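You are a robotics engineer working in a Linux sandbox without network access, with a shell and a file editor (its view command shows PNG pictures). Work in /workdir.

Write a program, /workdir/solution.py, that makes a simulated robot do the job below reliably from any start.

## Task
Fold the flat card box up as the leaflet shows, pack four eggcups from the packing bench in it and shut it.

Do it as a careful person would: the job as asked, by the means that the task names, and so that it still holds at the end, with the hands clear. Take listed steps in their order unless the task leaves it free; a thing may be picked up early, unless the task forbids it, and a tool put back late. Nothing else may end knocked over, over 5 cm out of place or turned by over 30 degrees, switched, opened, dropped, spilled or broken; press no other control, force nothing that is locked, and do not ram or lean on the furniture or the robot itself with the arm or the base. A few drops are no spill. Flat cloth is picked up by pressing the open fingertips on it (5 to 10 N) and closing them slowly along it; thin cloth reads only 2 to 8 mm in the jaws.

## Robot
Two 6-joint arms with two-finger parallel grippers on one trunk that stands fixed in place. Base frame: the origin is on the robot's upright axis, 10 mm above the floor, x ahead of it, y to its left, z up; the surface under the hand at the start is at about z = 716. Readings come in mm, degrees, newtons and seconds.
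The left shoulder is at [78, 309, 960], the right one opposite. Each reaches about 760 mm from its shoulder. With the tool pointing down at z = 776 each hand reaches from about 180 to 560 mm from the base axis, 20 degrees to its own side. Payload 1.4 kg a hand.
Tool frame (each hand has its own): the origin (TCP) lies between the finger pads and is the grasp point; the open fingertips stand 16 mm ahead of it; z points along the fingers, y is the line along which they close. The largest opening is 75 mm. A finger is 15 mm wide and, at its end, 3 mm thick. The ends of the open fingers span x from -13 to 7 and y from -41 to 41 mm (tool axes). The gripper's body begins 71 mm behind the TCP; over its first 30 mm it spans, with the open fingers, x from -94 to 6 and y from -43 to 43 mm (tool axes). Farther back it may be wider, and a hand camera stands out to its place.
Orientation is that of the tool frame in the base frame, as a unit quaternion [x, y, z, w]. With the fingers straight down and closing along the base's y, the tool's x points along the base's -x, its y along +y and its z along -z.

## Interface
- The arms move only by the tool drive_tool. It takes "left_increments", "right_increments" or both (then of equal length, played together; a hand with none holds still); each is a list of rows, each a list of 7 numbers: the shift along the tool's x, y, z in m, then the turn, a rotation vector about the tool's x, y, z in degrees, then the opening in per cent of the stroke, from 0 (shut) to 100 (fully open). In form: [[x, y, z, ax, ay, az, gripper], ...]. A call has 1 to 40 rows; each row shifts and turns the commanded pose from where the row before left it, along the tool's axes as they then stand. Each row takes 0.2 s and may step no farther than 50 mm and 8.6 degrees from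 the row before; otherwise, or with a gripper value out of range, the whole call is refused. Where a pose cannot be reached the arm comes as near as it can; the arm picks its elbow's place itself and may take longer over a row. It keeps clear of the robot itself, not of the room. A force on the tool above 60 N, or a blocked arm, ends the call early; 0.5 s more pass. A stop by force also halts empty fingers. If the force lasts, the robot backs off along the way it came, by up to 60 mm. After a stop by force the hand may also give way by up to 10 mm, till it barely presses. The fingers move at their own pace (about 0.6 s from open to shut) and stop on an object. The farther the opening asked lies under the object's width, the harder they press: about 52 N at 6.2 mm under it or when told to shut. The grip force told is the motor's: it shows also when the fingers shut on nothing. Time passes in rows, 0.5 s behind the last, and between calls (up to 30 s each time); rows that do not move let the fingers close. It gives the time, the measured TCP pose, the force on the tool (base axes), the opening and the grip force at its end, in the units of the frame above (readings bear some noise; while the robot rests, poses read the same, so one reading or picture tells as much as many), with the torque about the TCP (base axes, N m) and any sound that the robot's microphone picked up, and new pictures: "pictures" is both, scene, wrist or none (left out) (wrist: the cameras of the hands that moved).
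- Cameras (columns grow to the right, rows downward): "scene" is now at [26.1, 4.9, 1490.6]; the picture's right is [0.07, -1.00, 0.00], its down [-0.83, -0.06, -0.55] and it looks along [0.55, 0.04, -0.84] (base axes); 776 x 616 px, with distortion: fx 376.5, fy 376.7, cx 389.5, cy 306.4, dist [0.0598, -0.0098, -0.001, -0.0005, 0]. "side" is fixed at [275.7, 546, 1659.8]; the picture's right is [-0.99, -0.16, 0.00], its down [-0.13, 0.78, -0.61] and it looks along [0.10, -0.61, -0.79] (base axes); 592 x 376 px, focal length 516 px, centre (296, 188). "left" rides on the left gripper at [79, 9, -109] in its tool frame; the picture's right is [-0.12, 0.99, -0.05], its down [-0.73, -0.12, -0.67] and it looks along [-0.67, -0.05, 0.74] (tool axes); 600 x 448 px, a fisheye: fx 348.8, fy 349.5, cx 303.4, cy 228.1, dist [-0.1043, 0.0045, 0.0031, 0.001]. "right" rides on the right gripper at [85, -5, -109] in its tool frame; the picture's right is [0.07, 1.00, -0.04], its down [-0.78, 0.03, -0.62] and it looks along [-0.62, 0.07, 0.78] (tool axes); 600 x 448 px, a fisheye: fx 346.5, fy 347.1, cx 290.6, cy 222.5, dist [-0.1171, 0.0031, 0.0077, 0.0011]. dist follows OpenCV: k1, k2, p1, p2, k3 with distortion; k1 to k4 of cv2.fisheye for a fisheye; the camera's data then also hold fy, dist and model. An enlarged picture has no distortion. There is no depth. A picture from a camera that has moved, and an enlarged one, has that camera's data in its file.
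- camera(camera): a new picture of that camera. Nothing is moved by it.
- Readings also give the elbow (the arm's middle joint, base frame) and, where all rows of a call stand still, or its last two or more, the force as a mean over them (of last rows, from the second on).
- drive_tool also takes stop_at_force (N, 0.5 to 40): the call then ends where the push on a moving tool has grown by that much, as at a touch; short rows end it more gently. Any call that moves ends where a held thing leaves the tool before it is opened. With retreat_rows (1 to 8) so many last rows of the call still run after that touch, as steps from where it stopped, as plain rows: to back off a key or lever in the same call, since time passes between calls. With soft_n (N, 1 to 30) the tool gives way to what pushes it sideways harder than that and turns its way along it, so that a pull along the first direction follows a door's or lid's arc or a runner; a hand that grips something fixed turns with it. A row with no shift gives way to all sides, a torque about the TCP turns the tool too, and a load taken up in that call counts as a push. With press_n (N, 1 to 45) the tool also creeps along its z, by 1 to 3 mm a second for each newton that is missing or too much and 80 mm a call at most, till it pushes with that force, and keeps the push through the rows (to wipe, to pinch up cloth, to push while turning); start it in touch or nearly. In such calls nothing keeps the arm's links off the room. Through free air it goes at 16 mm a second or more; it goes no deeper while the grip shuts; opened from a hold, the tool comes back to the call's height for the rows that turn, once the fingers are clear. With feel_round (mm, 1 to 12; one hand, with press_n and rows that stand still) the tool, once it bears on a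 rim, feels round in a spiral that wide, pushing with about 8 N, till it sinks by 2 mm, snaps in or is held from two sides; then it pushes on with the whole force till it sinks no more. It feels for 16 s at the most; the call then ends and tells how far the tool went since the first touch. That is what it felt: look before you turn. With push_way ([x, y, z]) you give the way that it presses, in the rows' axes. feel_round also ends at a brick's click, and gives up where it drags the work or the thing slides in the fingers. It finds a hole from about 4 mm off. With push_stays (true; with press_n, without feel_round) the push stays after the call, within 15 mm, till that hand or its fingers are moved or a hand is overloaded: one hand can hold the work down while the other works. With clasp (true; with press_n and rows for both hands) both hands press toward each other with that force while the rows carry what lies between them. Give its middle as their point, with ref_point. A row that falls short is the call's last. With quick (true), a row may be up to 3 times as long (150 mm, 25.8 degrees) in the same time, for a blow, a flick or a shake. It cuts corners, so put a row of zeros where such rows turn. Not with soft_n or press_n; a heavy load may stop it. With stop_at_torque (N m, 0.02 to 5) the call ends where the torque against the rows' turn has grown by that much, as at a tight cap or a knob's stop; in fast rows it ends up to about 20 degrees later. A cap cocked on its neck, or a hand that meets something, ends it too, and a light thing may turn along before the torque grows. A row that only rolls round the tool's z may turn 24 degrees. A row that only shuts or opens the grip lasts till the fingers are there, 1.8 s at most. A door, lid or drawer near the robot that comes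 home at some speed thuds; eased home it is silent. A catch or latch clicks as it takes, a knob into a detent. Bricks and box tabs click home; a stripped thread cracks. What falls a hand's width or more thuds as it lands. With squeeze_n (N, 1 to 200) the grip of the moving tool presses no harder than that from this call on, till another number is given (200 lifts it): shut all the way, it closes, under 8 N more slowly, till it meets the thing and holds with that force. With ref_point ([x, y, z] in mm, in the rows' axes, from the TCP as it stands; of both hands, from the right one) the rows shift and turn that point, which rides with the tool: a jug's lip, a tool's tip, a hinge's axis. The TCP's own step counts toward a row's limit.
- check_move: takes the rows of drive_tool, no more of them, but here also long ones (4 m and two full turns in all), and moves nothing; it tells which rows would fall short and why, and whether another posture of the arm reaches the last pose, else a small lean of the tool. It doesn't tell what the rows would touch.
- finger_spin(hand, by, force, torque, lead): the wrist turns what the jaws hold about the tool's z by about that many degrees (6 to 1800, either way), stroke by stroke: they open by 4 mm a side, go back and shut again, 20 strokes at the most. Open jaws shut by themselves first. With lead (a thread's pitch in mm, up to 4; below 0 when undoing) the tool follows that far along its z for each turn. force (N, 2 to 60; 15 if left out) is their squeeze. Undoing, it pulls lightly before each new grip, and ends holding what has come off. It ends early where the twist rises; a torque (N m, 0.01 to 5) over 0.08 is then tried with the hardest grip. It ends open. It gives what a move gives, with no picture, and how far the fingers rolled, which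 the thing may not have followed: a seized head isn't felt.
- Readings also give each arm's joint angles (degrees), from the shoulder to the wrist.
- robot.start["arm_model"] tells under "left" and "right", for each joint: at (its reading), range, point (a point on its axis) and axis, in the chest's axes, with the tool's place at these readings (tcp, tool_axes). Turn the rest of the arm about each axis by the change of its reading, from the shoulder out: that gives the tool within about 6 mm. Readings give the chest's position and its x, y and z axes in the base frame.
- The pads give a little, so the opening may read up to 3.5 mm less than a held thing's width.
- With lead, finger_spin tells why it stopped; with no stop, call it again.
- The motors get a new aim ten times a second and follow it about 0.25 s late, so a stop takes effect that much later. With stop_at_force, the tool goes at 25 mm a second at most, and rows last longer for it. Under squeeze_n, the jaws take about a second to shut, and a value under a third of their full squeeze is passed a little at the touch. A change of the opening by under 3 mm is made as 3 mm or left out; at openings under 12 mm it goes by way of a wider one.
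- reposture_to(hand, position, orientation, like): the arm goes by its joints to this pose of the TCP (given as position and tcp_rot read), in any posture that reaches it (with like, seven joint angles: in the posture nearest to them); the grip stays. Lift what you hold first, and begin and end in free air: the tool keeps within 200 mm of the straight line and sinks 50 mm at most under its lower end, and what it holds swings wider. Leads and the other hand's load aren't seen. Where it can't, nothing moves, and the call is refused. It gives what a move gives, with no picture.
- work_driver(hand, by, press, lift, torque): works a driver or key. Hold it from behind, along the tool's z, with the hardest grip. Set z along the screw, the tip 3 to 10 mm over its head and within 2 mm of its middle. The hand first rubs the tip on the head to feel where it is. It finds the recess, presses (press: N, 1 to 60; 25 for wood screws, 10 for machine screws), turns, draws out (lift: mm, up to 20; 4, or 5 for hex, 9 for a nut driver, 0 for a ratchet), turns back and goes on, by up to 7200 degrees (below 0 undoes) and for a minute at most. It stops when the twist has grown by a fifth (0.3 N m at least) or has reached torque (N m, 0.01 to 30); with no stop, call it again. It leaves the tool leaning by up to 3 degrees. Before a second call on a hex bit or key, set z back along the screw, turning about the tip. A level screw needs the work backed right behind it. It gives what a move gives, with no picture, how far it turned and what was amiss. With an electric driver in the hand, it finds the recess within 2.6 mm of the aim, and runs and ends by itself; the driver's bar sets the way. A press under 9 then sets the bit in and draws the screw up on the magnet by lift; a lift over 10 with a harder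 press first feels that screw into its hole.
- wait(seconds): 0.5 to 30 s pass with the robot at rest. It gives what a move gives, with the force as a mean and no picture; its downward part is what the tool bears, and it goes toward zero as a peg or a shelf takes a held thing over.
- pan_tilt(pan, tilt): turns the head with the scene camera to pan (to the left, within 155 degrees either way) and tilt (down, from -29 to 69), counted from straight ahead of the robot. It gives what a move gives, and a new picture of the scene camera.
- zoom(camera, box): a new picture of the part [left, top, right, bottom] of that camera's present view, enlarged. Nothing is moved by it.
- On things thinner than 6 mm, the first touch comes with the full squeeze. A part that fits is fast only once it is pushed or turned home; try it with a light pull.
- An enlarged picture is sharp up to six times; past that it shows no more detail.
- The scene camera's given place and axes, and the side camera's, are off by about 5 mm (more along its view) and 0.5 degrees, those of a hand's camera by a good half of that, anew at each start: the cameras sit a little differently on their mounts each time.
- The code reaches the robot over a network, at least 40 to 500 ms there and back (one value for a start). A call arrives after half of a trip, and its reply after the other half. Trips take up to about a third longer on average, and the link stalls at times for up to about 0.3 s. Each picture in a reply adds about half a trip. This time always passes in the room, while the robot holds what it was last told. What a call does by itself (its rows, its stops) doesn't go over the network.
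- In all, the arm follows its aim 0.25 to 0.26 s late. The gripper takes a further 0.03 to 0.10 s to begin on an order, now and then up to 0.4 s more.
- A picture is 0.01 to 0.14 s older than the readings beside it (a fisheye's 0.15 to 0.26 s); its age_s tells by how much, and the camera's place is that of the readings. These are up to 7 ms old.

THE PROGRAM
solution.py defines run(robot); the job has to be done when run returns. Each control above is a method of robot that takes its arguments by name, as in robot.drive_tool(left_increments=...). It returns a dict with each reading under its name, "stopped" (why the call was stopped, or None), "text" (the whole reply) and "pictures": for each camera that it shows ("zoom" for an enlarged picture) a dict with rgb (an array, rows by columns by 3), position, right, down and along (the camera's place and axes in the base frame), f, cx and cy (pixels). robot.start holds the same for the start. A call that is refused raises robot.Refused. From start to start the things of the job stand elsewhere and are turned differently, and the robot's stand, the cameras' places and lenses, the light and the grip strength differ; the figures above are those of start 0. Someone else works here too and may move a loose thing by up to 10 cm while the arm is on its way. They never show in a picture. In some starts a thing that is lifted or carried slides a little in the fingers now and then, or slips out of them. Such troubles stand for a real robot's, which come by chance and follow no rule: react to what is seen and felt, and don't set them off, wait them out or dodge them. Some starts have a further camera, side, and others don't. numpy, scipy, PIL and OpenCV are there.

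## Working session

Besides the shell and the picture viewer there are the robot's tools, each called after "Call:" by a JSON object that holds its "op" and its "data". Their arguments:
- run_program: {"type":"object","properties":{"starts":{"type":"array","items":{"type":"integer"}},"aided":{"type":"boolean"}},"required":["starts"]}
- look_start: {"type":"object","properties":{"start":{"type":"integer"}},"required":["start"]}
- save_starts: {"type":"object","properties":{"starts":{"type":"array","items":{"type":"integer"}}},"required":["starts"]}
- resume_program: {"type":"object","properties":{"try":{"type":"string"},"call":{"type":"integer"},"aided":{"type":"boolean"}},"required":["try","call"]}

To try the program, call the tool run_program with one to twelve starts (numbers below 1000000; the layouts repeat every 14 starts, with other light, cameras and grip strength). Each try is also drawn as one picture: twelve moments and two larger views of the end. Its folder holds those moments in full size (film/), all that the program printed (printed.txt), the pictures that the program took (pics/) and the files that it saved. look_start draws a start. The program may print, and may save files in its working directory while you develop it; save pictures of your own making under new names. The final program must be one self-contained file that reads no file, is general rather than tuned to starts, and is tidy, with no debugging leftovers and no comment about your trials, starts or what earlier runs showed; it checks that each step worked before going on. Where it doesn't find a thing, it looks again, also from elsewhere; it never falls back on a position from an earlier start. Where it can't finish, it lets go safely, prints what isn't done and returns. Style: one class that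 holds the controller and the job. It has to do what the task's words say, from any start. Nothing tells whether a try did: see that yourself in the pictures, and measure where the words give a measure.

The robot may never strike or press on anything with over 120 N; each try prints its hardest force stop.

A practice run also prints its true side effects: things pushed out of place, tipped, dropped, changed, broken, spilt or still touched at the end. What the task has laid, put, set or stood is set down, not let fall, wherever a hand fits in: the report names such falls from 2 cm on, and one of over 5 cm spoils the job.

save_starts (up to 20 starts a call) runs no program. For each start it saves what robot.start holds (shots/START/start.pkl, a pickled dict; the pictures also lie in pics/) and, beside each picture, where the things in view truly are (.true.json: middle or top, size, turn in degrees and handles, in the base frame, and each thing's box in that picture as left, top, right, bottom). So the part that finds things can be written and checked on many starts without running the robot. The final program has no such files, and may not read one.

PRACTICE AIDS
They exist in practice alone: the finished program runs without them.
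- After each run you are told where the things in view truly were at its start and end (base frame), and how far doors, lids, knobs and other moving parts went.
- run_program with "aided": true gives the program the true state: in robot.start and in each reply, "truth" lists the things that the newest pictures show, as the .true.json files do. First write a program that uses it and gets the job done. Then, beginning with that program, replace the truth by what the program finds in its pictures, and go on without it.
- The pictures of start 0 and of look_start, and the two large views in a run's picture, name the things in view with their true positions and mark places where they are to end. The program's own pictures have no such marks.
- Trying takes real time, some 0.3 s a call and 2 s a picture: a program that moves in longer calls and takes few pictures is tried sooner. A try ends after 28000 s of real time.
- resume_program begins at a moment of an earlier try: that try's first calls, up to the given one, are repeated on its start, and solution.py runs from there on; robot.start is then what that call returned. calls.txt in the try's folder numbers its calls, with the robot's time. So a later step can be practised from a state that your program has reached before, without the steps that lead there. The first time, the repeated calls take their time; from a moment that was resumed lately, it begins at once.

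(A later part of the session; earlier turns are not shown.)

```bash
cd /workdir && cat src/a_base.py src/c_move.py src/f_job.py
```

```text
"""Fold a flat mailer box as its leaflet shows, pack four eggcups in it and shut it.

Lengths are in mm, angles in degrees, forces in N.  The box frame has its origin on the bench under the
middle of the box's floor, X across the box (away from the robot), Y toward the front wall and Z up.
"""
import re
from collections import namedtuple
from contextlib import suppress
from itertools import product

import cv2
import numpy as np
from scipy.ndimage import map_coordinates
from scipy.spatial.distance import cdist
from scipy.spatial.transform import Rotation

EX, EY, EZ = np.eye(3)
HANDS = ("left", "right")
OTHER = {"left": "right", "right": "left"}

# The arms.
JOINTS = [0, 1, 3, 4, 5, 6]                              # the readings that belong to real joints
STIFFNESS = np.radians([80, 80, 80, 10, 10, 10]) * 1000  # N mm per degree
FLEX = np.array([0.03, 0.03, 0.06, 0.45, 0.55, 0.55]) / 1000  # degrees per N mm that the readings don't show
GIVE = (22.0, 183.0)                                     # the most that a joint and the tool are made to give way
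LAG = np.array([0.2, 0.7, 0.45, 0.3, 0.33, 0.3])         # how far friction keeps a joint behind its aim
SLACK = (np.r_[LAG, np.zeros(12)],                       # friction, sag and the aim's offset, with their doubt
         np.diag(np.r_[LAG / 2, LAG / 2, 4, 4, 4, 0.5, 0.5, 0.5] ** 2))
TIP = np.array([0.0, 0.0, 16.0])                         # between the fingertips, in the tool frame
STROKE = 75.0
SAFE = 75.0                                              # the height at which a hand clears all things
PRESS = 35.0
MOMENT, KEEP = 145.0, 0.55
CUP_HEIGHT, CUP_RADIUS = 34.0, 25.5

# A place on a hand's way: fingertips, tool axes, opening, and the force and torque to be exerted there.
FREE = np.zeros(6)
Way = namedtuple("Way", "point axes grip force", defaults=(None, FREE))

# The flat blank.  Each panel: parent, a point of its crease, the crease's direction and its outline.
THICK = 3.0
PANELS = {
    "floor": (None, (0, 0), (1, 0), [(-81.5, -86.5), (81.5, -86.5), (81.5, 86.5), (-81.5, 86.5)]),
    "front": ("floor", (0, 86.5), (1, 0), [(-82, 86.5), (82, 86.5), (82, 138), (-82, 138)]),
    "rim": ("front", (0, 138), (1, 0), [(-78.5, 138), (78.5, 138), (78.5, 144.5), (-78.5, 144.5)]),
    "inner": ("rim", (0, 144.5), (1, 0), [(-78.5, 144.5), (78.5, 144.5), (75.3, 191.4), (61, 191.4), (59.5, 194.2),
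                                          (29, 194.2), (27.5, 191.4), (-27.5, 191.4), (-29, 194.2),
                                          (-59.5, 194.2), (-61, 191.4), (-75.3, 191.4)]),
    "back": ("floor", (0, -86.5), (-1, 0), [(81, -86.5), (-81, -86.5), (-81, -137), (81, -137)]),
    "lid": ("back", (0, -137), (-1, 0), [(76.7, -137), (-76.7, -137), (-76.7, -299), (76.7, -299)]),
    "flap": ("lid", (0, -299), (-1, 0), [(71, -299), (-71, -299), (-60, -339), (60, -339)]),
}
for _name, _s in (("far", 1), ("near", -1)):
    for _part, _parent, _pivot, _axis, _outline in (
            ("side", "floor", (81.5, 0), (0, -_s), [(81.5, 83), (81.5, -83), (131.7, -83), (131.7, 83)]),
            ("front ear", _name + " side", (107, 83), (1, 0),
             [(84, 83), (129.7, 83), (129.7, 122), (119.7, 141.4), (84, 141.4)]),
            ("back ear", _name + " side", (107, -83), (-1, 0),
             [(129.7, -83), (84, -83), (84, -141), (119.5, -141), (129.7, -121.5)]),
            ("wing", "lid", (77, -216), (0, -_s), [(77, -143), (77, -290.5), (118.6, -273.7), (118.6, -189),
                                                   (103, -161), (94, -151), (86, -145.5)])):
        PANELS[f"{_name} {_part}"] = (_parent, (_s * _pivot[0], _pivot[1]), _axis,
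                                      [(_s * x, y) for x, y in _outline][::_s])
RAISED = 11                                              # the angle from which on a finger gets behind a panel
CREASES = list(PANELS)[1:]
FLAPS = {"far side": (0, 50.2), "near side": (180, 50.2), "far wing": (0, 41.6), "near wing": (180, 41.6),
         "inner": (90, 53.4), "flap": (-90, 40.0)}       # which way the free panels point, and their widths
SLOTS = [[(s * x, y) for x, y in [(26.5, 76.5), (26.5, 81.2), (62.2, 81.2), (62.2, 76.5)]][::s] for s in (1, -1)]

MAP_ORIGIN = np.array([120.0, -850.0])                   # the corner of the view of the bench from above

# Where each unknown stands in the estimate.
ARM = {"left": np.arange(0, 45), "right": np.arange(45, 90)}
MOUNT = {"left": np.arange(90, 96), "right": np.arange(96, 102), "scene": np.arange(102, 108)}
BOX = np.arange(108, 112)                                # x, y, the bench's height, the turn
FOLD = {name: 112 + i for i, name in enumerate(CREASES)}
JITTER = 112 + len(CREASES) + np.arange(6)               # what is amiss with one picture's pose alone
UNKNOWNS = JITTER[-1] + 1


def unit(v):
    v = np.asarray(v, float)
    return v / np.maximum(np.linalg.norm(v, axis=-1, keepdims=True), 1e-12)


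def skew(v):
    return np.array([[0, -v[2], v[1]], [v[2], 0, -v[0]], [-v[1], v[0], 0]])


def turn(vector):
    """The rotation matrix of a rotation vector."""
    angle = float(np.sqrt(np.dot(vector, vector)))
    if angle < 1e-9:
        return np.eye(3)
    k, t = skew(np.asarray(vector) / angle), np.radians(angle)
    return np.eye(3) + np.sin(t) * k + (1 - np.cos(t)) * k @ k


def turn_vector(matrix):
    return np.degrees(Rotation.from_matrix(matrix).as_rotvec())


def heading(angle):
    return np.array([np.cos(np.radians(angle)), np.sin(np.radians(angle)), 0.0])


def bearing(v):
    return float(np.degrees(np.arctan2(v[1], v[0])))


def down(yaw, lean=0.0, toward=0.0):
    """Tool axes: fingers down with the camera looking along yaw, then leant so that they point toward a bearing."""
    return turn(lean * heading(toward - 90)) @ turn(yaw * EZ) @ np.diag([-1.0, 1.0, -1.0])


def project(picture, local):
    """The pixels of points that are given in a camera's own axes."""
    x, y, z = np.moveaxis(np.asarray(local, float), -1, 0)
    k = picture.get("dist")
    if picture.get("model") == "fisheye":
        r = np.hypot(x, y) + 1e-9
        t = np.minimum(np.arctan2(r, z), 1.5)
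        s = t * (1 + k[0] * t ** 2 + k[1] * t ** 4 + k[2] * t ** 6 + k[3] * t ** 8) / r
        x, y = x * s, y * s
    else:
        x, y = x / np.maximum(z, 1e-3), y / np.maximum(z, 1e-3)
        if k is not None:
            r = np.minimum(x * x + y * y, 3)
            s = 1 + k[0] * r + k[1] * r ** 2 + k[4] * r ** 3
            x, y = (x * s + 2 * k[2] * x * y + k[3] * (r + 2 * x * x),
                    y * s + 2 * k[3] * x * y + k[2] * (r + 2 * y * y))
    return np.stack([picture["f"] * x + picture["cx"], picture.get("fy", picture["f"]) * y + picture["cy"]], -1)


def sample(image, pixels):
    """An image's values at pixels; NaN outside it."""
    at = [pixels[..., 1], pixels[..., 0]]
    if image.ndim == 2:
        return map_coordinates(image, at, order=1, cval=np.nan)
    return np.stack([map_coordinates(image[..., i], at, order=1, cval=np.nan) for i in range(image.shape[2])], -1)


def branch(name):
    """A panel and all that hang on it."""
    return [name] + [leaf for child in CREASES if PANELS[child][0] == name for leaf in branch(child)]


def chart():
    """A map of the flat blank with two pixels to the mm that holds each panel's number, or -1."""
    image = np.full((1400, 600), -1, np.int32)
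    for i, outline in [*enumerate(panel[3] for panel in PANELS.values()), *((-1, slot) for slot in SLOTS)]:
        cv2.fillPoly(image, [np.int32(np.round(2 * np.add(outline, (150, 350))))], i)
    return image


def panel_at(points, image=chart()):
    column, row = np.clip(np.round(2 * (points[..., :2] + (150, 350))), 0, (599, 1399)).astype(int).T
    return image[row, column]


def edge_samples(name):
    """Points along a flat panel's edges, the way out of it at each, and the crease that lies there, or -1."""
    points, outs = [], []
    for outline in [PANELS[name][3]] + (SLOTS if name == "floor" else []):
        corners = np.array([(*p, THICK / 2) for p in outline])
        for a, b in zip(corners, np.roll(corners, -1, 0)):
            length = np.linalg.norm(b - a)
            for t in np.linspace(3, length - 3, int(length / 6)) if length > 8 else []:
                points.append(a + t * unit(b - a))
                outs.append(np.cross(unit(b - a), EZ))
    points, outs = np.array(points), np.array(outs)
    beyond = panel_at(points + outs)
    return points, outs, np.where(beyond < 0, -1, np.maximum(beyond, list(PANELS).index(name)) - 1)


EDGES = {name: edge_samples(name) for name in PANELS if name != "rim"}


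class BoxPacker:
    """The controller of two soft arms, an estimate of arms, cameras and box, and the job itself."""

    def __init__(self, robot):
        self.robot = robot
        self.reply = robot.start
        self.model = {}
        for hand in HANDS:
            m, chest = robot.start["arm_model"][hand], np.array(robot.start["chest position"])
            self.model[hand] = dict(
                at=np.array(m["at"])[JOINTS], range=np.array(m["range"])[JOINTS],
                point=np.array(m["point"])[JOINTS] + chest, axis=unit(np.array(m["axis"])[JOINTS]),
                tcp=np.array(m["tcp"]) + chest, axes=Rotation.from_matrix(np.array(m["tool_axes"]).T).as_matrix())
            self.model[hand]["range"][2, 0] = 20                         # the elbow stays bent
        spread = np.full(UNKNOWNS, 0.01)
        for hand in HANDS:
            spread[ARM[hand]] = [2, 2, 2, 3, 3, 3] + [0.1, 0.15, 0.8] + [6.0] * 3 + [0.5] * 3 + ([1.0] * 3 + [0.3] * 3) * 5
            spread[MOUNT[hand]] = [3.0] * 3 + [0.3] * 3
        spread[MOUNT["scene"]] = [5, 5, 10, 0.5, 0.5, 0.5]
        spread[BOX] = [100, 100, 15, 30]
        self.state, self.doubt = np.zeros(UNKNOWNS), np.diag(spread ** 2)
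        self.state[BOX] = (450, -150, 724, 0)
        self.goal, self.aim, self.force = {}, {}, {}                     # the joints' goal, the pose told, the load
        self.lead = {hand: np.zeros(6) for hand in HANDS}                # which way each joint last turned
        self.slack = {hand: SLACK for hand in HANDS}
        self.cups, self.laden, self.clicks = [], False, 0
        self.grip = {hand: min(STROKE, self.reply[hand + "_opening"]) for hand in HANDS}
        for hand in HANDS:
            self.settle(hand)

    # ------------------------------------------------------------------ motion

    def play(self, tracks, **options):
        """Drives the hands along steps of (joint angles, opening, force), leading friction and load by the aim."""
        for hand, other in OTHER.items():
            if other not in tracks and self.force[other][2] < -10:      # a hand that holds braces against the other
                tracks = {**tracks, other: [(self.goal[other], self.grip[other],
                                             np.r_[-0.6 * force[:2], self.force[other][2:]])
                                            for _, _, force in tracks[hand]]}
        rows = [(i, row) for i, step in enumerate(zip(*tracks.values())) for row in self.rows(dict(zip(tracks, step)))]
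        for first in range(0, len(rows), 40):
            self.call("drive_tool", **options,
                      **{hand + "_increments": [row[hand] for _, row in rows[first:first + 40]] for hand in tracks})
            trouble = self.reply["stopped"] or next((key for key in self.reply if "out of reach" in key), None)
            if trouble:
                for hand in sorted(tracks, key=lambda hand: -self.force[hand][2]):
                    self.settle(hand)
                if "held thing" not in trouble:
                    raise RuntimeError(f"a move was cut short: {trouble}")
                done = rows[min(first + int(re.search(r"\d+", trouble)[0]), len(rows)) - 1][0]
                return self.play({hand: track[done + 1:] or track[-1:] for hand, track in tracks.items()}, **options)

    def settle(self, hand):
        """Tells a hand to be where it is, so that it bears no load and its aim is known."""
        self.aim[hand], self.goal[hand], self.force[hand] = self.read_pose(hand), self.joints(hand), FREE
        with suppress(self.robot.Refused):
            self.call("reposture_to", hand=hand, position=self.reply[hand + "_position"],
                      orientation=self.reply[hand + "_tcp_rot"], like=self.reply[hand + "_joint angles"])

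    def rows(self, step):
        """The robot's rows that take the hands on to a step."""
        moves = {}
        for hand, (q, grip, force) in step.items():
            self.lead[hand] = np.clip(self.lead[hand] + 12 * (q - self.goal[hand]), -1, 1)
            self.goal[hand], self.grip[hand], self.force[hand] = q, grip, force
            told = q + self.slack_slopes(hand, q) @ self.slack[hand][0] + self.give(hand, q, force)
            told = np.clip(told, *(self.model[hand]["range"] + (3, -3)).T)
            (start, was), self.aim[hand] = self.aim[hand], self.chain(hand, told)[:2]
            moves[hand] = (was.T @ (self.aim[hand][0] - start), turn_vector(was.T @ self.aim[hand][1]))
        parts = 1 + int(np.max(np.linalg.norm(list(moves.values()), axis=2) / (49, 8.5)))
        return [{hand: np.r_[shift @ turn(spin * i / parts) / parts / 1000, spin / parts,
                             100 * self.grip[hand] / STROKE].tolist() for hand, (shift, spin) in moves.items()}
                for i in range(parts)]

    def give(self, hand, q, force):
        """How far the joints' aims must lie beyond them for the hand to exert a force."""
        levers = self.levers(hand, q)
        give = levers @ force / STIFFNESS
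        give /= max(1, np.abs(give).max() / GIVE[0], np.linalg.norm(np.radians(give) @ levers[:, :3]) / GIVE[1])
        return give * (1 + FLEX * STIFFNESS)

    def call(self, control, **arguments):
        reply = getattr(self.robot, control)(**arguments)
        self.clicks += "".join(re.findall(r"heard.*", reply["text"])).count("click")
        if "left_position" in reply:
            self.reply = reply
        return reply

    def move(self, ways, pace=20.0, **options):
        """Takes the hands through their lists of ways in straight lines, in step, by pace mm a row."""
        tracks = {hand: [] for hand in ways}
        last = {hand: Way(*self.tip(hand, self.goal[hand]), self.grip[hand], self.force[hand]) for hand in ways}
        for k in range(max(len(w) for w in ways.values())):
            ahead = {hand: w[min(k, len(w) - 1)] for hand, w in ways.items()}
            spins = {hand: turn_vector(last[hand].axes.T @ way.axes) for hand, way in ahead.items()}
            parts = 1 + int(max(max(np.linalg.norm(way.point - last[hand].point) / pace,
                                    np.linalg.norm(spins[hand]) / min(7.0, pace)) for hand, way in ahead.items()))
            for hand, way in ahead.items():
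                old, q = last[hand], tracks[hand][-1][0] if tracks[hand] else self.goal[hand]
                way = way._replace(grip=old.grip if way.grip is None else way.grip)
< truncated lines 279-329 >
... self.fit(self.shoot(hand))
                    break

    def glances(self):
        """Pictures from the head, turned one way after another, with both hands out of view."""
        self.let_go()
        for head in ((0, 62), (15, 55), (-20, 55)):
            self.scene = self.shoot("scene", head=head)
            yield self.scene

    def seek_box(self):
        for picture in self.glances():
            self.find_box(picture)
            self.find_box(picture)
            if self.fit(picture)[0] and self.fit(self.overview())[0]:
                return
        raise RuntimeError("the box is not to be seen")

    def seek_cups(self):
        for picture in self.glances():
            self.cups = self.find_cups(picture)[:4]
            if len(self.cups) == 4:
                return
        raise RuntimeError("four upright eggcups are not to be seen")

    def look(self, folds={}, *pictures):
        """Measures the box; if it is not where it was, looks again with the hands away, and then everywhere."""
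        if not self.measure([self.overview(), *pictures], folds):
            self.let_go()
            folds = {"back": self.state[FOLD["back"]], **folds}
            if not self.measure([self.overview(), *pictures], folds):
                self.seek_box()
                self.measure([self.overview(), *pictures], folds)

    def get_ready(self):
        """find the things and stand the eggcups aside"""
        self.seek_box()
        self.seek_cups()
        self.gauge_mount("right")
        self.calibrate("right", [(0, -60), (60, 0), (-80, 20), (-80, -80), (0, -160), (60, -80)])
        self.calibrate("left", [(0, 180), (60, 180), (-60, 180), (-40, 100)])
        self.seek_cups()
        self.look()
        self.edges = [self.find_edge(self.scene, 0, np.array([300, 80, 0]), 0.25),
                      self.find_edge(self.scene, -90, np.array([520, 300, 0]), 0.6)]
        self.paper = self.find_paper(self.scene)
        self.home = np.array([np.clip(self.paper[np.abs(self.paper[:, 1] + 75) < 285, 0].min() - 175, 370, 398), -5, 0])
        self.clear_cups()

    def fetch_blank(self):
        """slide the blank between the hands"""
        name = "far side" if self.spot(81, -50)[0] < 505 else "near side"
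        for least in (RAISED, 46):
            self.break_crease(name, least)
        self.shift(self.home)

    def gauge_arms(self):
        """gauge the arms over the blank"""
        for hand, spots in (("right", [(0, -300), (-60, -220), (80, -220), (90, -60), (90, 60), (0, 60), (-90, 60),
                                       (-90, -60), (0, -140), (0, -300)]),
                            ("left", [(0, 160), (-90, 100), (-90, -20), (0, -160), (90, -60), (90, 60), (90, 120),
                                      (0, 60), (0, -80), (0, 160)])):
            self.retire(OTHER[hand])
            self.gauge_mount(hand)
            self.calibrate(hand, spots)
        self.forget(np.r_[np.arange(BOX[0]), BOX[2]], 0)

    def unfitness(self, places):
        """How bad places are for eggcups: in the way of box or hands, near the leaflet or an edge, or far off."""
        x, y = (places - self.home[:2]).T
        depths = [0 * x, np.minimum(np.interp(y, (40, 90), (225, 200)) - x, 365 - y)]
        for *middle, angle in np.linspace(self.state[BOX[[0, 1, 3]]], self.home, 6)[1:]:
            x, y = ((places - middle) @ turn(angle * EZ)[:2, :2]).T
            depths.append(np.minimum(175 - np.abs(x), 240 - y))
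        reach = np.linalg.norm(places - self.model["left"]["point"][0, :2], axis=1)
        return (np.max(depths, 0) + np.maximum(70 - cdist(places, self.paper).min(1), 0)
                + 5 * sum(np.maximum(offset + 50 - places @ normal[:2], 0) for normal, offset in self.edges)
                + np.maximum(reach - 625, 0) + np.abs(reach - 350) / 100)

    def clear_cups(self):
        """Stands the eggcups on a free part of the bench, as far as they are not there."""
        places = np.mgrid[280:720:6, -60:560:6].reshape(2, -1).T
        for _ in range(12):
            feet, unfitness = np.array(self.cups)[:, :2], self.unfitness(places)
            for i in np.argsort(-feet[:, 0]):
                costs = unfitness + 2 * np.maximum(78 - cdist(places, np.delete(feet, i, 0)).min(1), 0)
                if self.unfitness(feet)[i] > costs.min() + 15:
                    break
            else:
                return
            place = np.r_[places[costs.argmin()], self.state[BOX[2]]]
            if self.carry(self.cups.pop(i), place):
                self.cups.append(place)
            else:
                self.seek_cups()
        raise RuntimeError("no room could be cleared on the bench")

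    def shift(self, place, slack=1.0):
        """Slides the box to a place (x, y, turn), unless it is there."""
        for again in range(5):
            if (np.abs(self.state[BOX[[0, 1, 3]]] - place) < (slack + again / 4) * np.array([8, 12, 3])).all():
                return
            self.let_go()
            self.drag(place)
            self.retire("right")
            self.look({name: self.state[FOLD[name]] for name in ("near side", "far side") if 40 < self.state[FOLD[name]] < 75})
        raise RuntimeError("the box does not slide to its place")

    def let_go(self):
        """Sets down what is held and takes the hands away, the one that presses harder last."""
        for hand in sorted(HANDS, key=lambda hand: -self.force[hand][2]):
            way, opening = self.here(hand), self.reply[hand + "_opening"]
            if self.laden and hand == "left":
                self.move({hand: [way._replace(point=np.r_[way.point[:2], self.state[BOX[2]] + 18])]}, 6)
                self.laden = False
            if opening > way.grip + 1:
                self.move({hand: [self.here(hand)._replace(force=share * way.force) for share in (0.7, 0.4, 0)]})
                self.move({hand: [self.here(hand)._replace(grip=min(STROKE, opening + 15))] * 3}, squeeze_n=200)
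            self.retire(hand)

    def fold(self, hand, name, least, folds, act, pin=None):
        """Repeats an act, with the other hand holding at pin, until the pictures show a crease's least angle."""
        for again in range(5):
            if self.state[FOLD[name]] >= least * (1 - 0.025 * max(0, again - 1)):
                return
            if again == 4:
                raise RuntimeError(f"the {name} does not stay folded")
            try:
                if pin:
                    self.pin(OTHER[hand], *pin)
                act(again)
            except RuntimeError as trouble:
                print(f"While folding the {name}: {trouble}")
                self.let_go()
            self.look(folds, *[self.view(hand, name, folds)] if name != "back" else [])

    def view(self, hand, name, folds):
        """A hand's picture of a panel from above and, if it can be had, from outside; the hand then goes away."""
        def sight(option):
            return down(*option) @ (-0.33, 0, 0.94)

        def hover(option):
            return [self.way(target - 250 * sight(option) + down(*option) @ (-82, 0, 125), down(*option), STROKE)]

        out = heading(FLAPS[name][0]) if name in FLAPS else np.zeros(3)
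        target = self.card(name, (*np.mean(PANELS[name][3], 0), 0), **folds)[0] * (1, 1, 0) - 15 * out + 15 * EZ
        ahead = bearing(self.spot(*target) - self.model[hand]["point"][0]) - self.state[BOX[3]]
        options = product(ahead + np.arange(-100, 101, 25), (0, 12, 24, 36), (ahead - 60, ahead, ahead + 60))
        options = sorted(options, key=lambda option: np.linalg.norm(sight(option) + EZ + 0.4 * out))
        self.rise(hand, 90)
        self.swing(hand, *hover(self.choose(hand, options, hover, 6)))
        picture = self.shoot(hand)
        self.retire(hand)
        return picture

    def survey(self):
        """Takes the hands away, looks where the box is and makes sure that no eggcup is in the way."""
        self.let_go()
        self.seek_cups()
        self.look()
        self.clear_cups()
        self.retire("left")

    def pin(self, hand, x, y):
        """Has one hand hold the box down, unless it does so."""
        if self.force[hand][2] > -20 or np.linalg.norm(self.here(hand).point - self.spot(x, y)) > 20:
            self.survey()
            self.hold(hand, x, y)

    def inset(self, x, y):
        """How far a point of the box frame lies within the bench's near edge."""
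        normal, offset = self.edges[0]
        return self.spot(x, y) @ normal - offset

    def break_crease(self, name, least=RAISED):
        """Raises a flat panel's edge so far that a finger can get behind it."""
        def act(again):
            if self.inset(*crease) > 17:
                self.let_go()
                self.prise(hand, name, crease, again)
            elif self.state[FOLD[name]] < RAISED:
                self.lift(hand, name)
            else:
                self.bend(hand, name, 108)

        x, y = PANELS[name][1]
        y = {"inner": 138, "far side": -70, "near side": -40, "far wing": -230, "near wing": -230}.get(name, y)
        hand, crease = "left" if y > 0 else "right", (x or np.clip(55 - self.inset(0, y), 0, 40), y)
        self.fold(hand, name, least, {name: least + 13}, act)

    def break_creases(self):
        """lift the blank's edges off the bench"""
        for name in ("inner", "far side", "far wing", "flap", "near side", "near wing"):
            self.shift(self.home, 1.8)
            self.break_crease(name)

    def raise_sides(self):
        """raise the sides"""
        for side in ("far", "near"):
            name = side + " side"
            self.shift(self.home, 1.5)
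            self.break_crease(name)
            self.fold("right", name, 84, {name: 90, side + " front ear": -28, side + " back ear": -28},
                      lambda again: self.bend("right", name, 150 + 3 * again, 11 + 2 * again, 10))

    def tuck_ears(self):
        """tuck the ears in"""
        for hand, end, along, pin in (("right", "back", -1, (10, 30)), ("left", "front", 1, (-8, -18))):
            self.shift(self.home, 1.8)
            for side, across in (("far", 1), ("near", -1)):
                name = f"{side} {end} ear"
                self.fold(hand, name, 72, {side + " side": 87, name: 85},
                          lambda again: self.tuck(hand, across, along), pin)

    def fold_front(self):
        """raise the front wall and roll the inner wall into its slots"""
        def act(again):
            if self.state[FOLD["rim"]] + self.state[FOLD["inner"]] < 43:
                self.raise_front("left")
            else:
                self.crease_hem("left")

        pin, hem = (-8, -18), [FOLD[name] for name in ("front", "rim", "inner")]
        self.fold("left", "front", 35, {"front": 47, "inner": self.state[FOLD["inner"]]}, act, pin)
        self.fold("left", "inner", 38, {"front": 47, "inner": 48}, lambda again: self.crease_hem("left"), pin)
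        self.pin("right", *pin)
        self.clicks = 0
        self.forget(hem, 6, (52, 30, 70))                                # how it stands if it springs open again
        self.roll_hem("left")
        self.latch_hem()
        if not self.clicks:
            raise RuntimeError("the tabs have not clicked into their slots")
        self.forget(hem + [FOLD[side + part] for side in ("far", "near") for part in (" side", " front ear")], 1, 90)

    def lift_lid(self):
        """raise the lid"""
        self.fold("right", "back", 20, {"back": 30}, lambda again: self.swing_back(30), (0, 5))

    def fold_back(self):
        """fold the back wall"""
        if self.inset(0, 0) < 80:
            self.home[:2] = min(435, self.edges[0][1] + 100), -15
            self.shift(self.home)
        self.break_crease("flap")
        self.pin("left", 0, 5)
        self.swing_back(0)
        self.retire("right")
        self.look({"back": 7})

    def fold_lid(self):
        """fold the lid's wings and flap"""
        pin = (0, -175)
        for name in ("far wing", "near wing", "flap"):
            self.break_crease(name)
        for name in ("far wing", "near wing"):
            self.fold("right", name, 91, {name: 95},
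                      lambda again: self.bend("right", name, 165, 6, 0.5 + again), pin)
        self.fold("right", "flap", 45, {"flap": 58},
                  lambda again: self.bend("right", "flap", 105), pin)

    def pack(self):
        """set the four eggcups in the box"""
        for _ in range(4):
            self.seek_cups()
            if all(map(self.packed, self.cups)):
                return
            while not all(map(self.packed, self.cups)):
                self.cups.sort(key=lambda cup: (self.packed(cup), cup[0]))
                cup = self.cups.pop(0)
                place = max((self.spot(x, y, THICK) for x in (36, -36) for y in (-37, 31)),
                            key=lambda spot: min(60, *(np.linalg.norm(spot - other) for other in self.cups)))
                if not self.carry(cup, place):
                    break
                self.cups.append(place)
        raise RuntimeError("not all eggcups stand in the box")

    def is_shut(self):
        """Finds how far the lid has come over or sprung back; tells whether it is shut."""
        self.let_go()
        for _ in range(2):
            picture, state, doubt, fits = self.overview(), self.state, self.doubt, []
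            in_sight = any(map(self.packed, self.find_cups(picture, self.spot(0, 0), 110)))
            for folds in [(33, 4, 60), (45, 22, 60), (50, 45, 60)] if in_sight else [(88, 80, 80), (88, 94, 85)]:
                self.state, self.doubt = state.copy(), doubt.copy()
                self.forget([FOLD["back"], FOLD["lid"], FOLD["flap"]], 5, folds)
                self.forget(BOX[[0, 1, 3]], (8, 8, 3))
                found, sought = self.fit(picture)
                fits.append((found / max(sought, 1), self.state, self.doubt))
                log("   lid", folds, found, sought, self.state[[FOLD["back"], FOLD["lid"], FOLD["flap"]]])  # DEV
            share, self.state, self.doubt = max(fits, key=lambda fit: fit[0])
            if share:
                return self.state[FOLD["back"]] + self.state[FOLD["lid"]] > 173
            self.seek_box()
        raise RuntimeError("the lid is not to be seen")

    def shut(self):
        """shut the lid"""
        if not self.is_shut():
            self.bring_lid()
            self.tuck_flap()
            if not self.is_shut():
                raise RuntimeError("the lid does not stay shut")

    def attempt(self, step):
        """Does a step of the job, starting it afresh after a trouble; tells whether it is done."""
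        for _ in range(3):
            try:
                step()
                return True
            except (RuntimeError, self.robot.Refused) as trouble:
                print(f"While trying to {step.__doc__}: {trouble}")
                with suppress(RuntimeError, self.robot.Refused):
                    self.let_go()
        return False
```

```bash
cd /workdir && sed -n 253,285p src/e_act.py; echo -----; sed -n 66,120p src/c_move.py; echo ----; sed -n 1,32p src/f_job.py; echo; cat feas.py; cat e7.py e5.py e4.py; wc src/*
```

```text
        rim = np.interp(roll, (20, 50, 140, 180), (2, 12, 18, 85))
        ridge, inner = self.card("inner", (0, 144.5, 0), front=front, rim=rim, inner=roll - rim)
        return ridge, turn(front * EX), inner

    def raise_front(self, hand):
        """Shut fingers wedge under the inner wall's edge and push the front wall upright."""
        def wedge(tilt, front, share=1.0, off=0.0):
            ridge, _, inner = self.hem(front, 8 + 32 * share)
            return self.finger(ridge + 34 * inner[:, 1] + off * EY, turn(-35 * EX) @ down(0, tilt, 0), 0, -EY,
                               share * MOMENT / 90 * unit([0, -1, 0.9 - front / 70]))

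        tilt = self.choose(hand, (10, 20, 30), lambda t: [wedge(t, 0), wedge(t, 85)], 6)
        self.visit(hand, wedge(tilt, 0, 0, 25))
        self.move({hand: [wedge(tilt, front, min(1, front / 10)) for front in range(0, 86, 5)]}, 8)
        self.call("wait", seconds=6)
        self.pad("up", hand, (0, 86.5), 90, -1)
        self.move({hand: [wedge(tilt, 35 + 50 * k, k) for k in np.linspace(1, 0, 8)]}, 10)
        self.pad("off", hand, (0, 86.5), 90, -1)

    def crease_hem(self, hand):
        """The jaws take the inner wall by its faces, raise the front wall by it if need be, and break its crease."""
        def jaws(tilt, front, roll, grip, torques=(0, 0), depth=22):
            ridge, _, inner = self.hem(front, roll)
            force = np.cross(EX, ridge - 86.5 * EY) * MOMENT * (torques[0] - torques[1]) / 58 ** 2
            way = self.way(ridge + inner @ [0, depth, THICK / 2], turn((front + roll - 90) * EX) @ down(0, tilt, 0),
                           grip, force, -depth * inner[:, 1])
            return way._replace(force=way.force + np.r_[0, 0, 0, MOMENT * torques[1] * heading(self.state[BOX[3]])])

        front, roll = self.state[FOLD["front"]], self.state[FOLD["rim"]] + self.state[FOLD["inner"]]
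        grip = 70 if front > 20 else 40
        tilt = self.choose(hand, (10, 20, 30), lambda t: [jaws(t, front, roll, grip), jaws(t, 26, 96, 0)], 6)
        self.visit(hand, jaws(tilt, front, roll, grip, depth=65), 130)
        self.move({hand: [jaws(tilt, front, roll, grip)] + [jaws(tilt, front, roll, 0)] * 4}, 10)
-----
            parts = 1 + int(max(max(np.linalg.norm(way.point - last[hand].point) / pace,
                                    np.linalg.norm(spins[hand]) / min(7.0, pace)) for hand, way in ahead.items()))
            for hand, way in ahead.items():
                old, q = last[hand], tracks[hand][-1][0] if tracks[hand] else self.goal[hand]
                way = way._replace(grip=old.grip if way.grip is None else way.grip)
                for t in np.arange(1, parts + 1) / parts:
                    q, miss = self.solve(hand, old.point + t * (way.point - old.point),
                                         old.axes @ turn(t * spins[hand]), q)
                    if miss > 3:
                        raise RuntimeError(f"the {hand} hand cannot reach {way.point.round()}")
                    tracks[hand].append((q, way.grip, old.force + t * (way.force - old.force)))
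                last[hand] = way
        self.play(tracks, **options)

    def swing(self, hand, way):
        """Takes a hand through free air by its joints, without letting it dip."""
        start, (end, miss) = self.goal[hand], self.solve(hand, way.point, way.axes)
        if miss > 3:
            raise RuntimeError(f"the {hand} hand cannot reach {way.point.round()}")
        path = np.linspace(start, end, 3 + int(np.abs((end - start) / [4, 4, 5, 6, 6, 7]).max()))
        poses = [self.tip(hand, q) for q in path]
        heights = np.array([point[2] - self.hang(axes) for point, axes in poses])
        lifts = np.maximum(np.linspace(heights[0], heights[-1], len(path)) - heights, 0)
        self.play({hand: [(self.solve(hand, point + lift * EZ, axes, q)[0],
                           self.grip[hand] if way.grip is None else way.grip, FREE)
                          for q, (point, axes), lift in zip(path, poses, lifts)][1:]})
        self.gauge_slack(hand)

    def slack_slopes(self, hand, q):
        """How the joints' shortfall in free air grows with their friction, their sag and the aim's offset."""
        _, _, points, pivots, _ = self.chain(hand, q)
        twists = np.vstack([np.radians(np.cross(pivots, (400, 0, 760) - points)).T, pivots.T])
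        return np.hstack([np.diag(self.lead[hand]), np.eye(6), np.linalg.inv(twists)])

    def gauge_slack(self, hand):
        """Learns from the shortfall that a move through free air has left."""
        q, (slack, doubt) = self.goal[hand], self.slack[hand]
        slopes, scatter = self.slack_slopes(hand, q), np.linalg.inv(self.levers(hand, q).T) * np.repeat((30, 0.15), 3)
        gain = doubt @ slopes.T @ np.linalg.inv(slopes @ doubt @ slopes.T + scatter @ scatter.T + 0.02 * np.eye(6))
        self.slack[hand] = (slack + gain @ (self.strain(hand) - slopes @ slack),
                            doubt - gain @ slopes @ doubt + SLACK[1] / 400)

----
    # ------------------------------------------------------------------ the job

    def calibrate(self, hand, spots):
        """Learns an arm's errors from pictures of the flat blank, taken over these spots in various postures."""
        side, obstacles, chance = -1 if hand == "left" else 1, self.obstacles(), np.random.default_rng(0)
        self.retire(OTHER[hand])
        for x, y in spots:
            for _ in range(60):
                toward = side * chance.uniform(0, 130)
                axes = down(toward + chance.uniform(-80, 80), chance.uniform(10, 45), toward)
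                way = self.way((x, y, SAFE), axes, STROKE)
                if self.margin(hand, [way], obstacles) > 10:
                    self.swing(hand, way)
                    self.fit(self.shoot(hand))
                    break

    def glances(self):
        """Pictures from the head, turned one way after another, with both hands out of view."""
        self.let_go()
        for head in ((0, 62), (15, 55), (-20, 55)):
            self.scene = self.shoot("scene", head=head)
            yield self.scene

    def seek_box(self):
        for picture in self.glances():
            self.find_box(picture)
            self.find_box(picture)
            if self.fit(picture)[0] and self.fit(self.overview())[0]:
                return
        raise RuntimeError("the box is not to be seen")

    def seek_cups(self):

"""dry feasibility of the folding steps at work poses"""
import os,sys,pickle,numpy as np,traceback
os.chdir('/workdir/tmp/dry'); open('log.txt','w').close(); sys.path.insert(0,'/workdir')
import solution as S
from solution import *
from builtins import print
start=pickle.load(open('/workdir/shots/4/start.pkl','rb'))
V=os.environ.get("V")
class R: start=start; Refused=KeyError
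S.print=lambda *a: D.out.append(a) or print("PRINT",*a)
class D(BoxPacker):
    out=[]; foot=[]
    def call(b,control,**k):
        r=dict(start,stopped=None,text='heard: click')
        for h in HANDS:
            t,A=b.chain(h,b.goal[h])[:2]; r[h+'_position']=t; r[h+'_tcp_rot']=Rotation.from_matrix(A).as_quat(); r[h+'_joint angles']=np.insert(b.goal[h],2,0); r[h+"_opening"]=max(2,b.grip[h])
        b.reply=r; b.clicks+=1; return r
    def posture(b,h): return b.goal[h]
    def settle(b,h): b.aim[h],b.goal[h],b.force[h]=b.read_pose(h),b.joints(h),FREE
    def pad(b,t,*a):
        if t[:2]=='a ' and os.environ.get('M'): b.out.append(t[2:])
    def overview(b): pass
    def is_shut(b): b.k=getattr(b,"k",0)+1; return b.k>1
    def shoot(b,*a): pass
    def measure(b,*a): return True
    def seek_cups(b):
        for h in HANDS: b.retire(h)
    def clear_cups(b): pass
    def look(b,folds={},*p):
        for n,v in folds.items(): b.state[FOLD[n]]=v
        return 100
    def choose(b,h,o,w,*a):
        o=BoxPacker.choose(b,h,o,w,*a); m=b.margin(h,w(o),b.obstacles(),*a[1:])
        if V and a[1:] and a[1] is not None: b.out.append("H%d/%d/%d"%o)
        if m<2: b.out.append('%s:%.0f%s'%(traceback.extract_stack()[-2].name[:7],m,'' if m<-50 else 'jebxta'[b.rooms.argmin()]))
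        return o
    def play(b,tracks,**o):
        n=len(next(iter(tracks.values()))); g=tg=99
        for k in list(range(0,n,3))+[n-1]:
            B=[b.balls(h,*(tracks[h][k][:2] if h in tracks else (b.goal[h],b.grip[h]))) for h in HANDS]
            g=min(g,b.gap(*B)); tg=min(tg,*map(b.trunk_gap,B))
            for p in np.vstack(B):
                d=p[2]-b.state[BOX[2]]-42
                if d<p[3]: b.foot.append((*b.local(p[:3])[:2],np.sqrt(p[3]**2-max(d,0)**2)))
        if g<8 or tg<8: b.out.append('%s:G%.0f/T%.0f'%([f.name for f in traceback.extract_stack() if f.name not in('play','move','visit','swing','rise','both')][-1][:7],g,tg))
        d=max(np.abs(b.levers(h,q)@f/STIFFNESS).max() for h in tracks for q,_,f in tracks[h])
        if d>30: b.out.append('%s:D%.0f'%([f.name for f in traceback.extract_stack() if f.name not in('play','move','visit','swing','rise','both')][-1][:7],d))
        d=min(b.trunk_gap(b.balls(h,q+b.give(h,q,f),g)) for h in tracks for q,g,f in tracks[h])
        if d<28: b.out.append('%s:AIM%.0f'%([f.name for f in traceback.extract_stack() if f.name not in('play','move','visit','swing','rise','both')][-1][:7],d))
        BoxPacker.play(b,tracks,**o)
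def go(x,y,th,steps=('fetch_blank','break_creases','raise_sides','tuck_ears','fold_front','fold_back','fold_lid','lift_lid','shut')):
    b=D(R); b.out=[]; b.state[BOX]=(x,y,722,th); b.home=np.array([x,y,th]); b.edges=[(heading(7),float(os.environ.get("E",200)))]
    for h in HANDS: b.retire(h)
    for s in steps:
        try: getattr(b,s)()
        except RuntimeError as e: b.out.append('FAIL '+s+' '+str(e)[4:9]); b.force={h:FREE for h in HANDS}
    print(x,y,th,*b.out,flush=True); return b
if __name__=='__main__':
    for a in sys.argv[1:]: b=go(*map(float,a.split(',')))
    np.save('foot.npy',np.array(D.foot))
def main(robot):
    b=Dev.load(robot,checkpoint(robot)); pad=b.pad; b.watch=('back','lid','flap')
    def p(tag,*a):
        if tag=='L': b.shoot('left')
        pad(tag,*a)
    b.pad=p; b.dump=lambda: {k:v for k,v in Dev.dump(b).items() if k not in ('pad','dump')}
    b.is_shut()
    try: b.bring_lid(); b.tuck_flap()
    except RuntimeError as e: log(e)
    r=b.is_shut(); b.swing('left',b.way((0,230,230),down(-90),75)); b.shoot('left'); log('RESULT',r,b.truth('back','lid','flap')); b.retire('left')
STEPS=('get_ready','fetch_blank','gauge_arms','break_creases','raise_sides','tuck_ears','fold_front','fold_back','fold_lid','lift_lid','pack','shut')
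def checkpoint(robot):
    import glob
    def far(f):
        r=pickle.load(open(f,'rb'))['reply']
        return abs(r['t']-robot.start['t'])/5+sum(np.abs(np.subtract(r[h+'_position'],robot.start[h+'_position'])).sum() for h in HANDS)
    F=[f for f in sorted(glob.glob('/workdir/runs/*/ck_*.pkl'))[::-1] if f.split('/ck_')[1][:-4] in STEPS]; f=min(F,key=far)
    assert far(f)<40,(f,far(f),F[:3],len(F),{k:v for k,v in robot.start.items() if k=='t' or 'position' in k})
    return f
def main(robot):
    t=time.time(); FROM=checkpoint(robot) if robot.start['t']>5 else None
    b=Dev.load(robot,FROM) if FROM else Dev(robot); S=STEPS[STEPS.index(FROM.split('/ck_')[1][:-4])+1:] if FROM else STEPS
    if FROM: log('from',FROM[14:])
    b.tags=TAGS; b.watch=('front','rim','inner') if TAGS else ()
    for s in S:
        if not b.attempt(getattr(b,s)): log('GAVE UP',s); return
        b.save(s)
        if s=='get_ready': log('   edges',[(round(bearing(n)),round(d)) for n,d in b.edges],'home',b.home)
        if s==UNTIL: break
def W(b,x,y,z,yaw,lean=0,toward=0,g=None,F=(0,0,0),at=(0,0,0)):
    th=b.state[BOX[3]]
    return Way(b.spot(x,y,z),down(yaw+th,lean,toward+th),g,np.r_[turn(th*EZ)@np.array(F,float),turn(th*EZ)@np.cross(at,F)])
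def snap(b,cam='scene',at=(0,0,30),half=230):
    if not hasattr(b,'sc'): b.sc={k:v for k,v in b.shoot('scene').items() if k!='rgb'}
    u=b.pixels(b.sc,b.spot(*at)); h=half*b.sc['f']/np.linalg.norm(b.spot(*at)-b.sc['position'])
    return b.shoot('scene',[u[0]-h,u[1]-h*.79,u[0]+h,u[1]+h*.79])
def side(b,at=(0,0,30),half=130):
    P=b.robot.start['pictures']['side'] if 'side' in b.robot.start.get('pictures',{}) else pickle.load(open('/workdir/shots/4/start.pkl','rb'))['pictures']['side']
    v=np.array([P['right'],P['down'],P['along']])@(b.spot(*at)-P['position']); u=project(P,v); h=half*P['f']/v[2]; box=[int(x) for x in (u[0]-h,u[1]-h*.63,u[0]+h,u[1]+h*.63)]
    r=b.call('camera',camera='side')['pictures']['side'] if box is None else b.call('zoom',camera='side',box=box)['pictures']['zoom']
    cv2.imwrite('p%03d_side.jpg'%b.ncall,r['rgb'][...,::-1])
def truebox(b):
    T=b.T; M={'near side':(-81.5,0),'far side':(81.5,0),'front':(0,86.5),'back':(0,-86.5)}
    ks=[k for k in M if k in b.fresh]
    A=np.array([M[k] for k in ks]+[(0,0)]);B=np.array([T[k]['pivot'][:2] for k in ks]+[T['']['centre'][:2]])
    a=A-A.mean(0);c=B-B.mean(0); th=np.degrees(np.arctan2(np.sum(a[:,0]*c[:,1]-a[:,1]*c[:,0]),np.sum(a*c))) if len(ks)>1 else T['']['yaw']%360-180
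    return np.r_[B.mean(0)-turn(th*EZ)[:2,:2]@A.mean(0),th]
def sync(b): b.state[BOX[[0,1,3]]]=truebox(b)+(3,2,0)
def look(b):
    for n in CREASES:
        if n in b.T: b.state[FOLD[n]]=b.T[n]['now']
    b.forget(BOX[[0,1,3]],(6,6,2)); BoxPacker.fit(b,b.overview())
def folds(b):
    for n in CREASES:
        if n in b.T: b.state[FOLD[n]]=b.T[n]['now']
  208  1464 10324 src/a_base.py
  141  1026  7670 src/b_kin.py
  107   780  7058 src/c_move.py
  286  2191 18075 src/d_see.py
  511  4094 31189 src/e_act.py
  327  1661 15754 src/f_job.py
 1580 11216 90070 total
```

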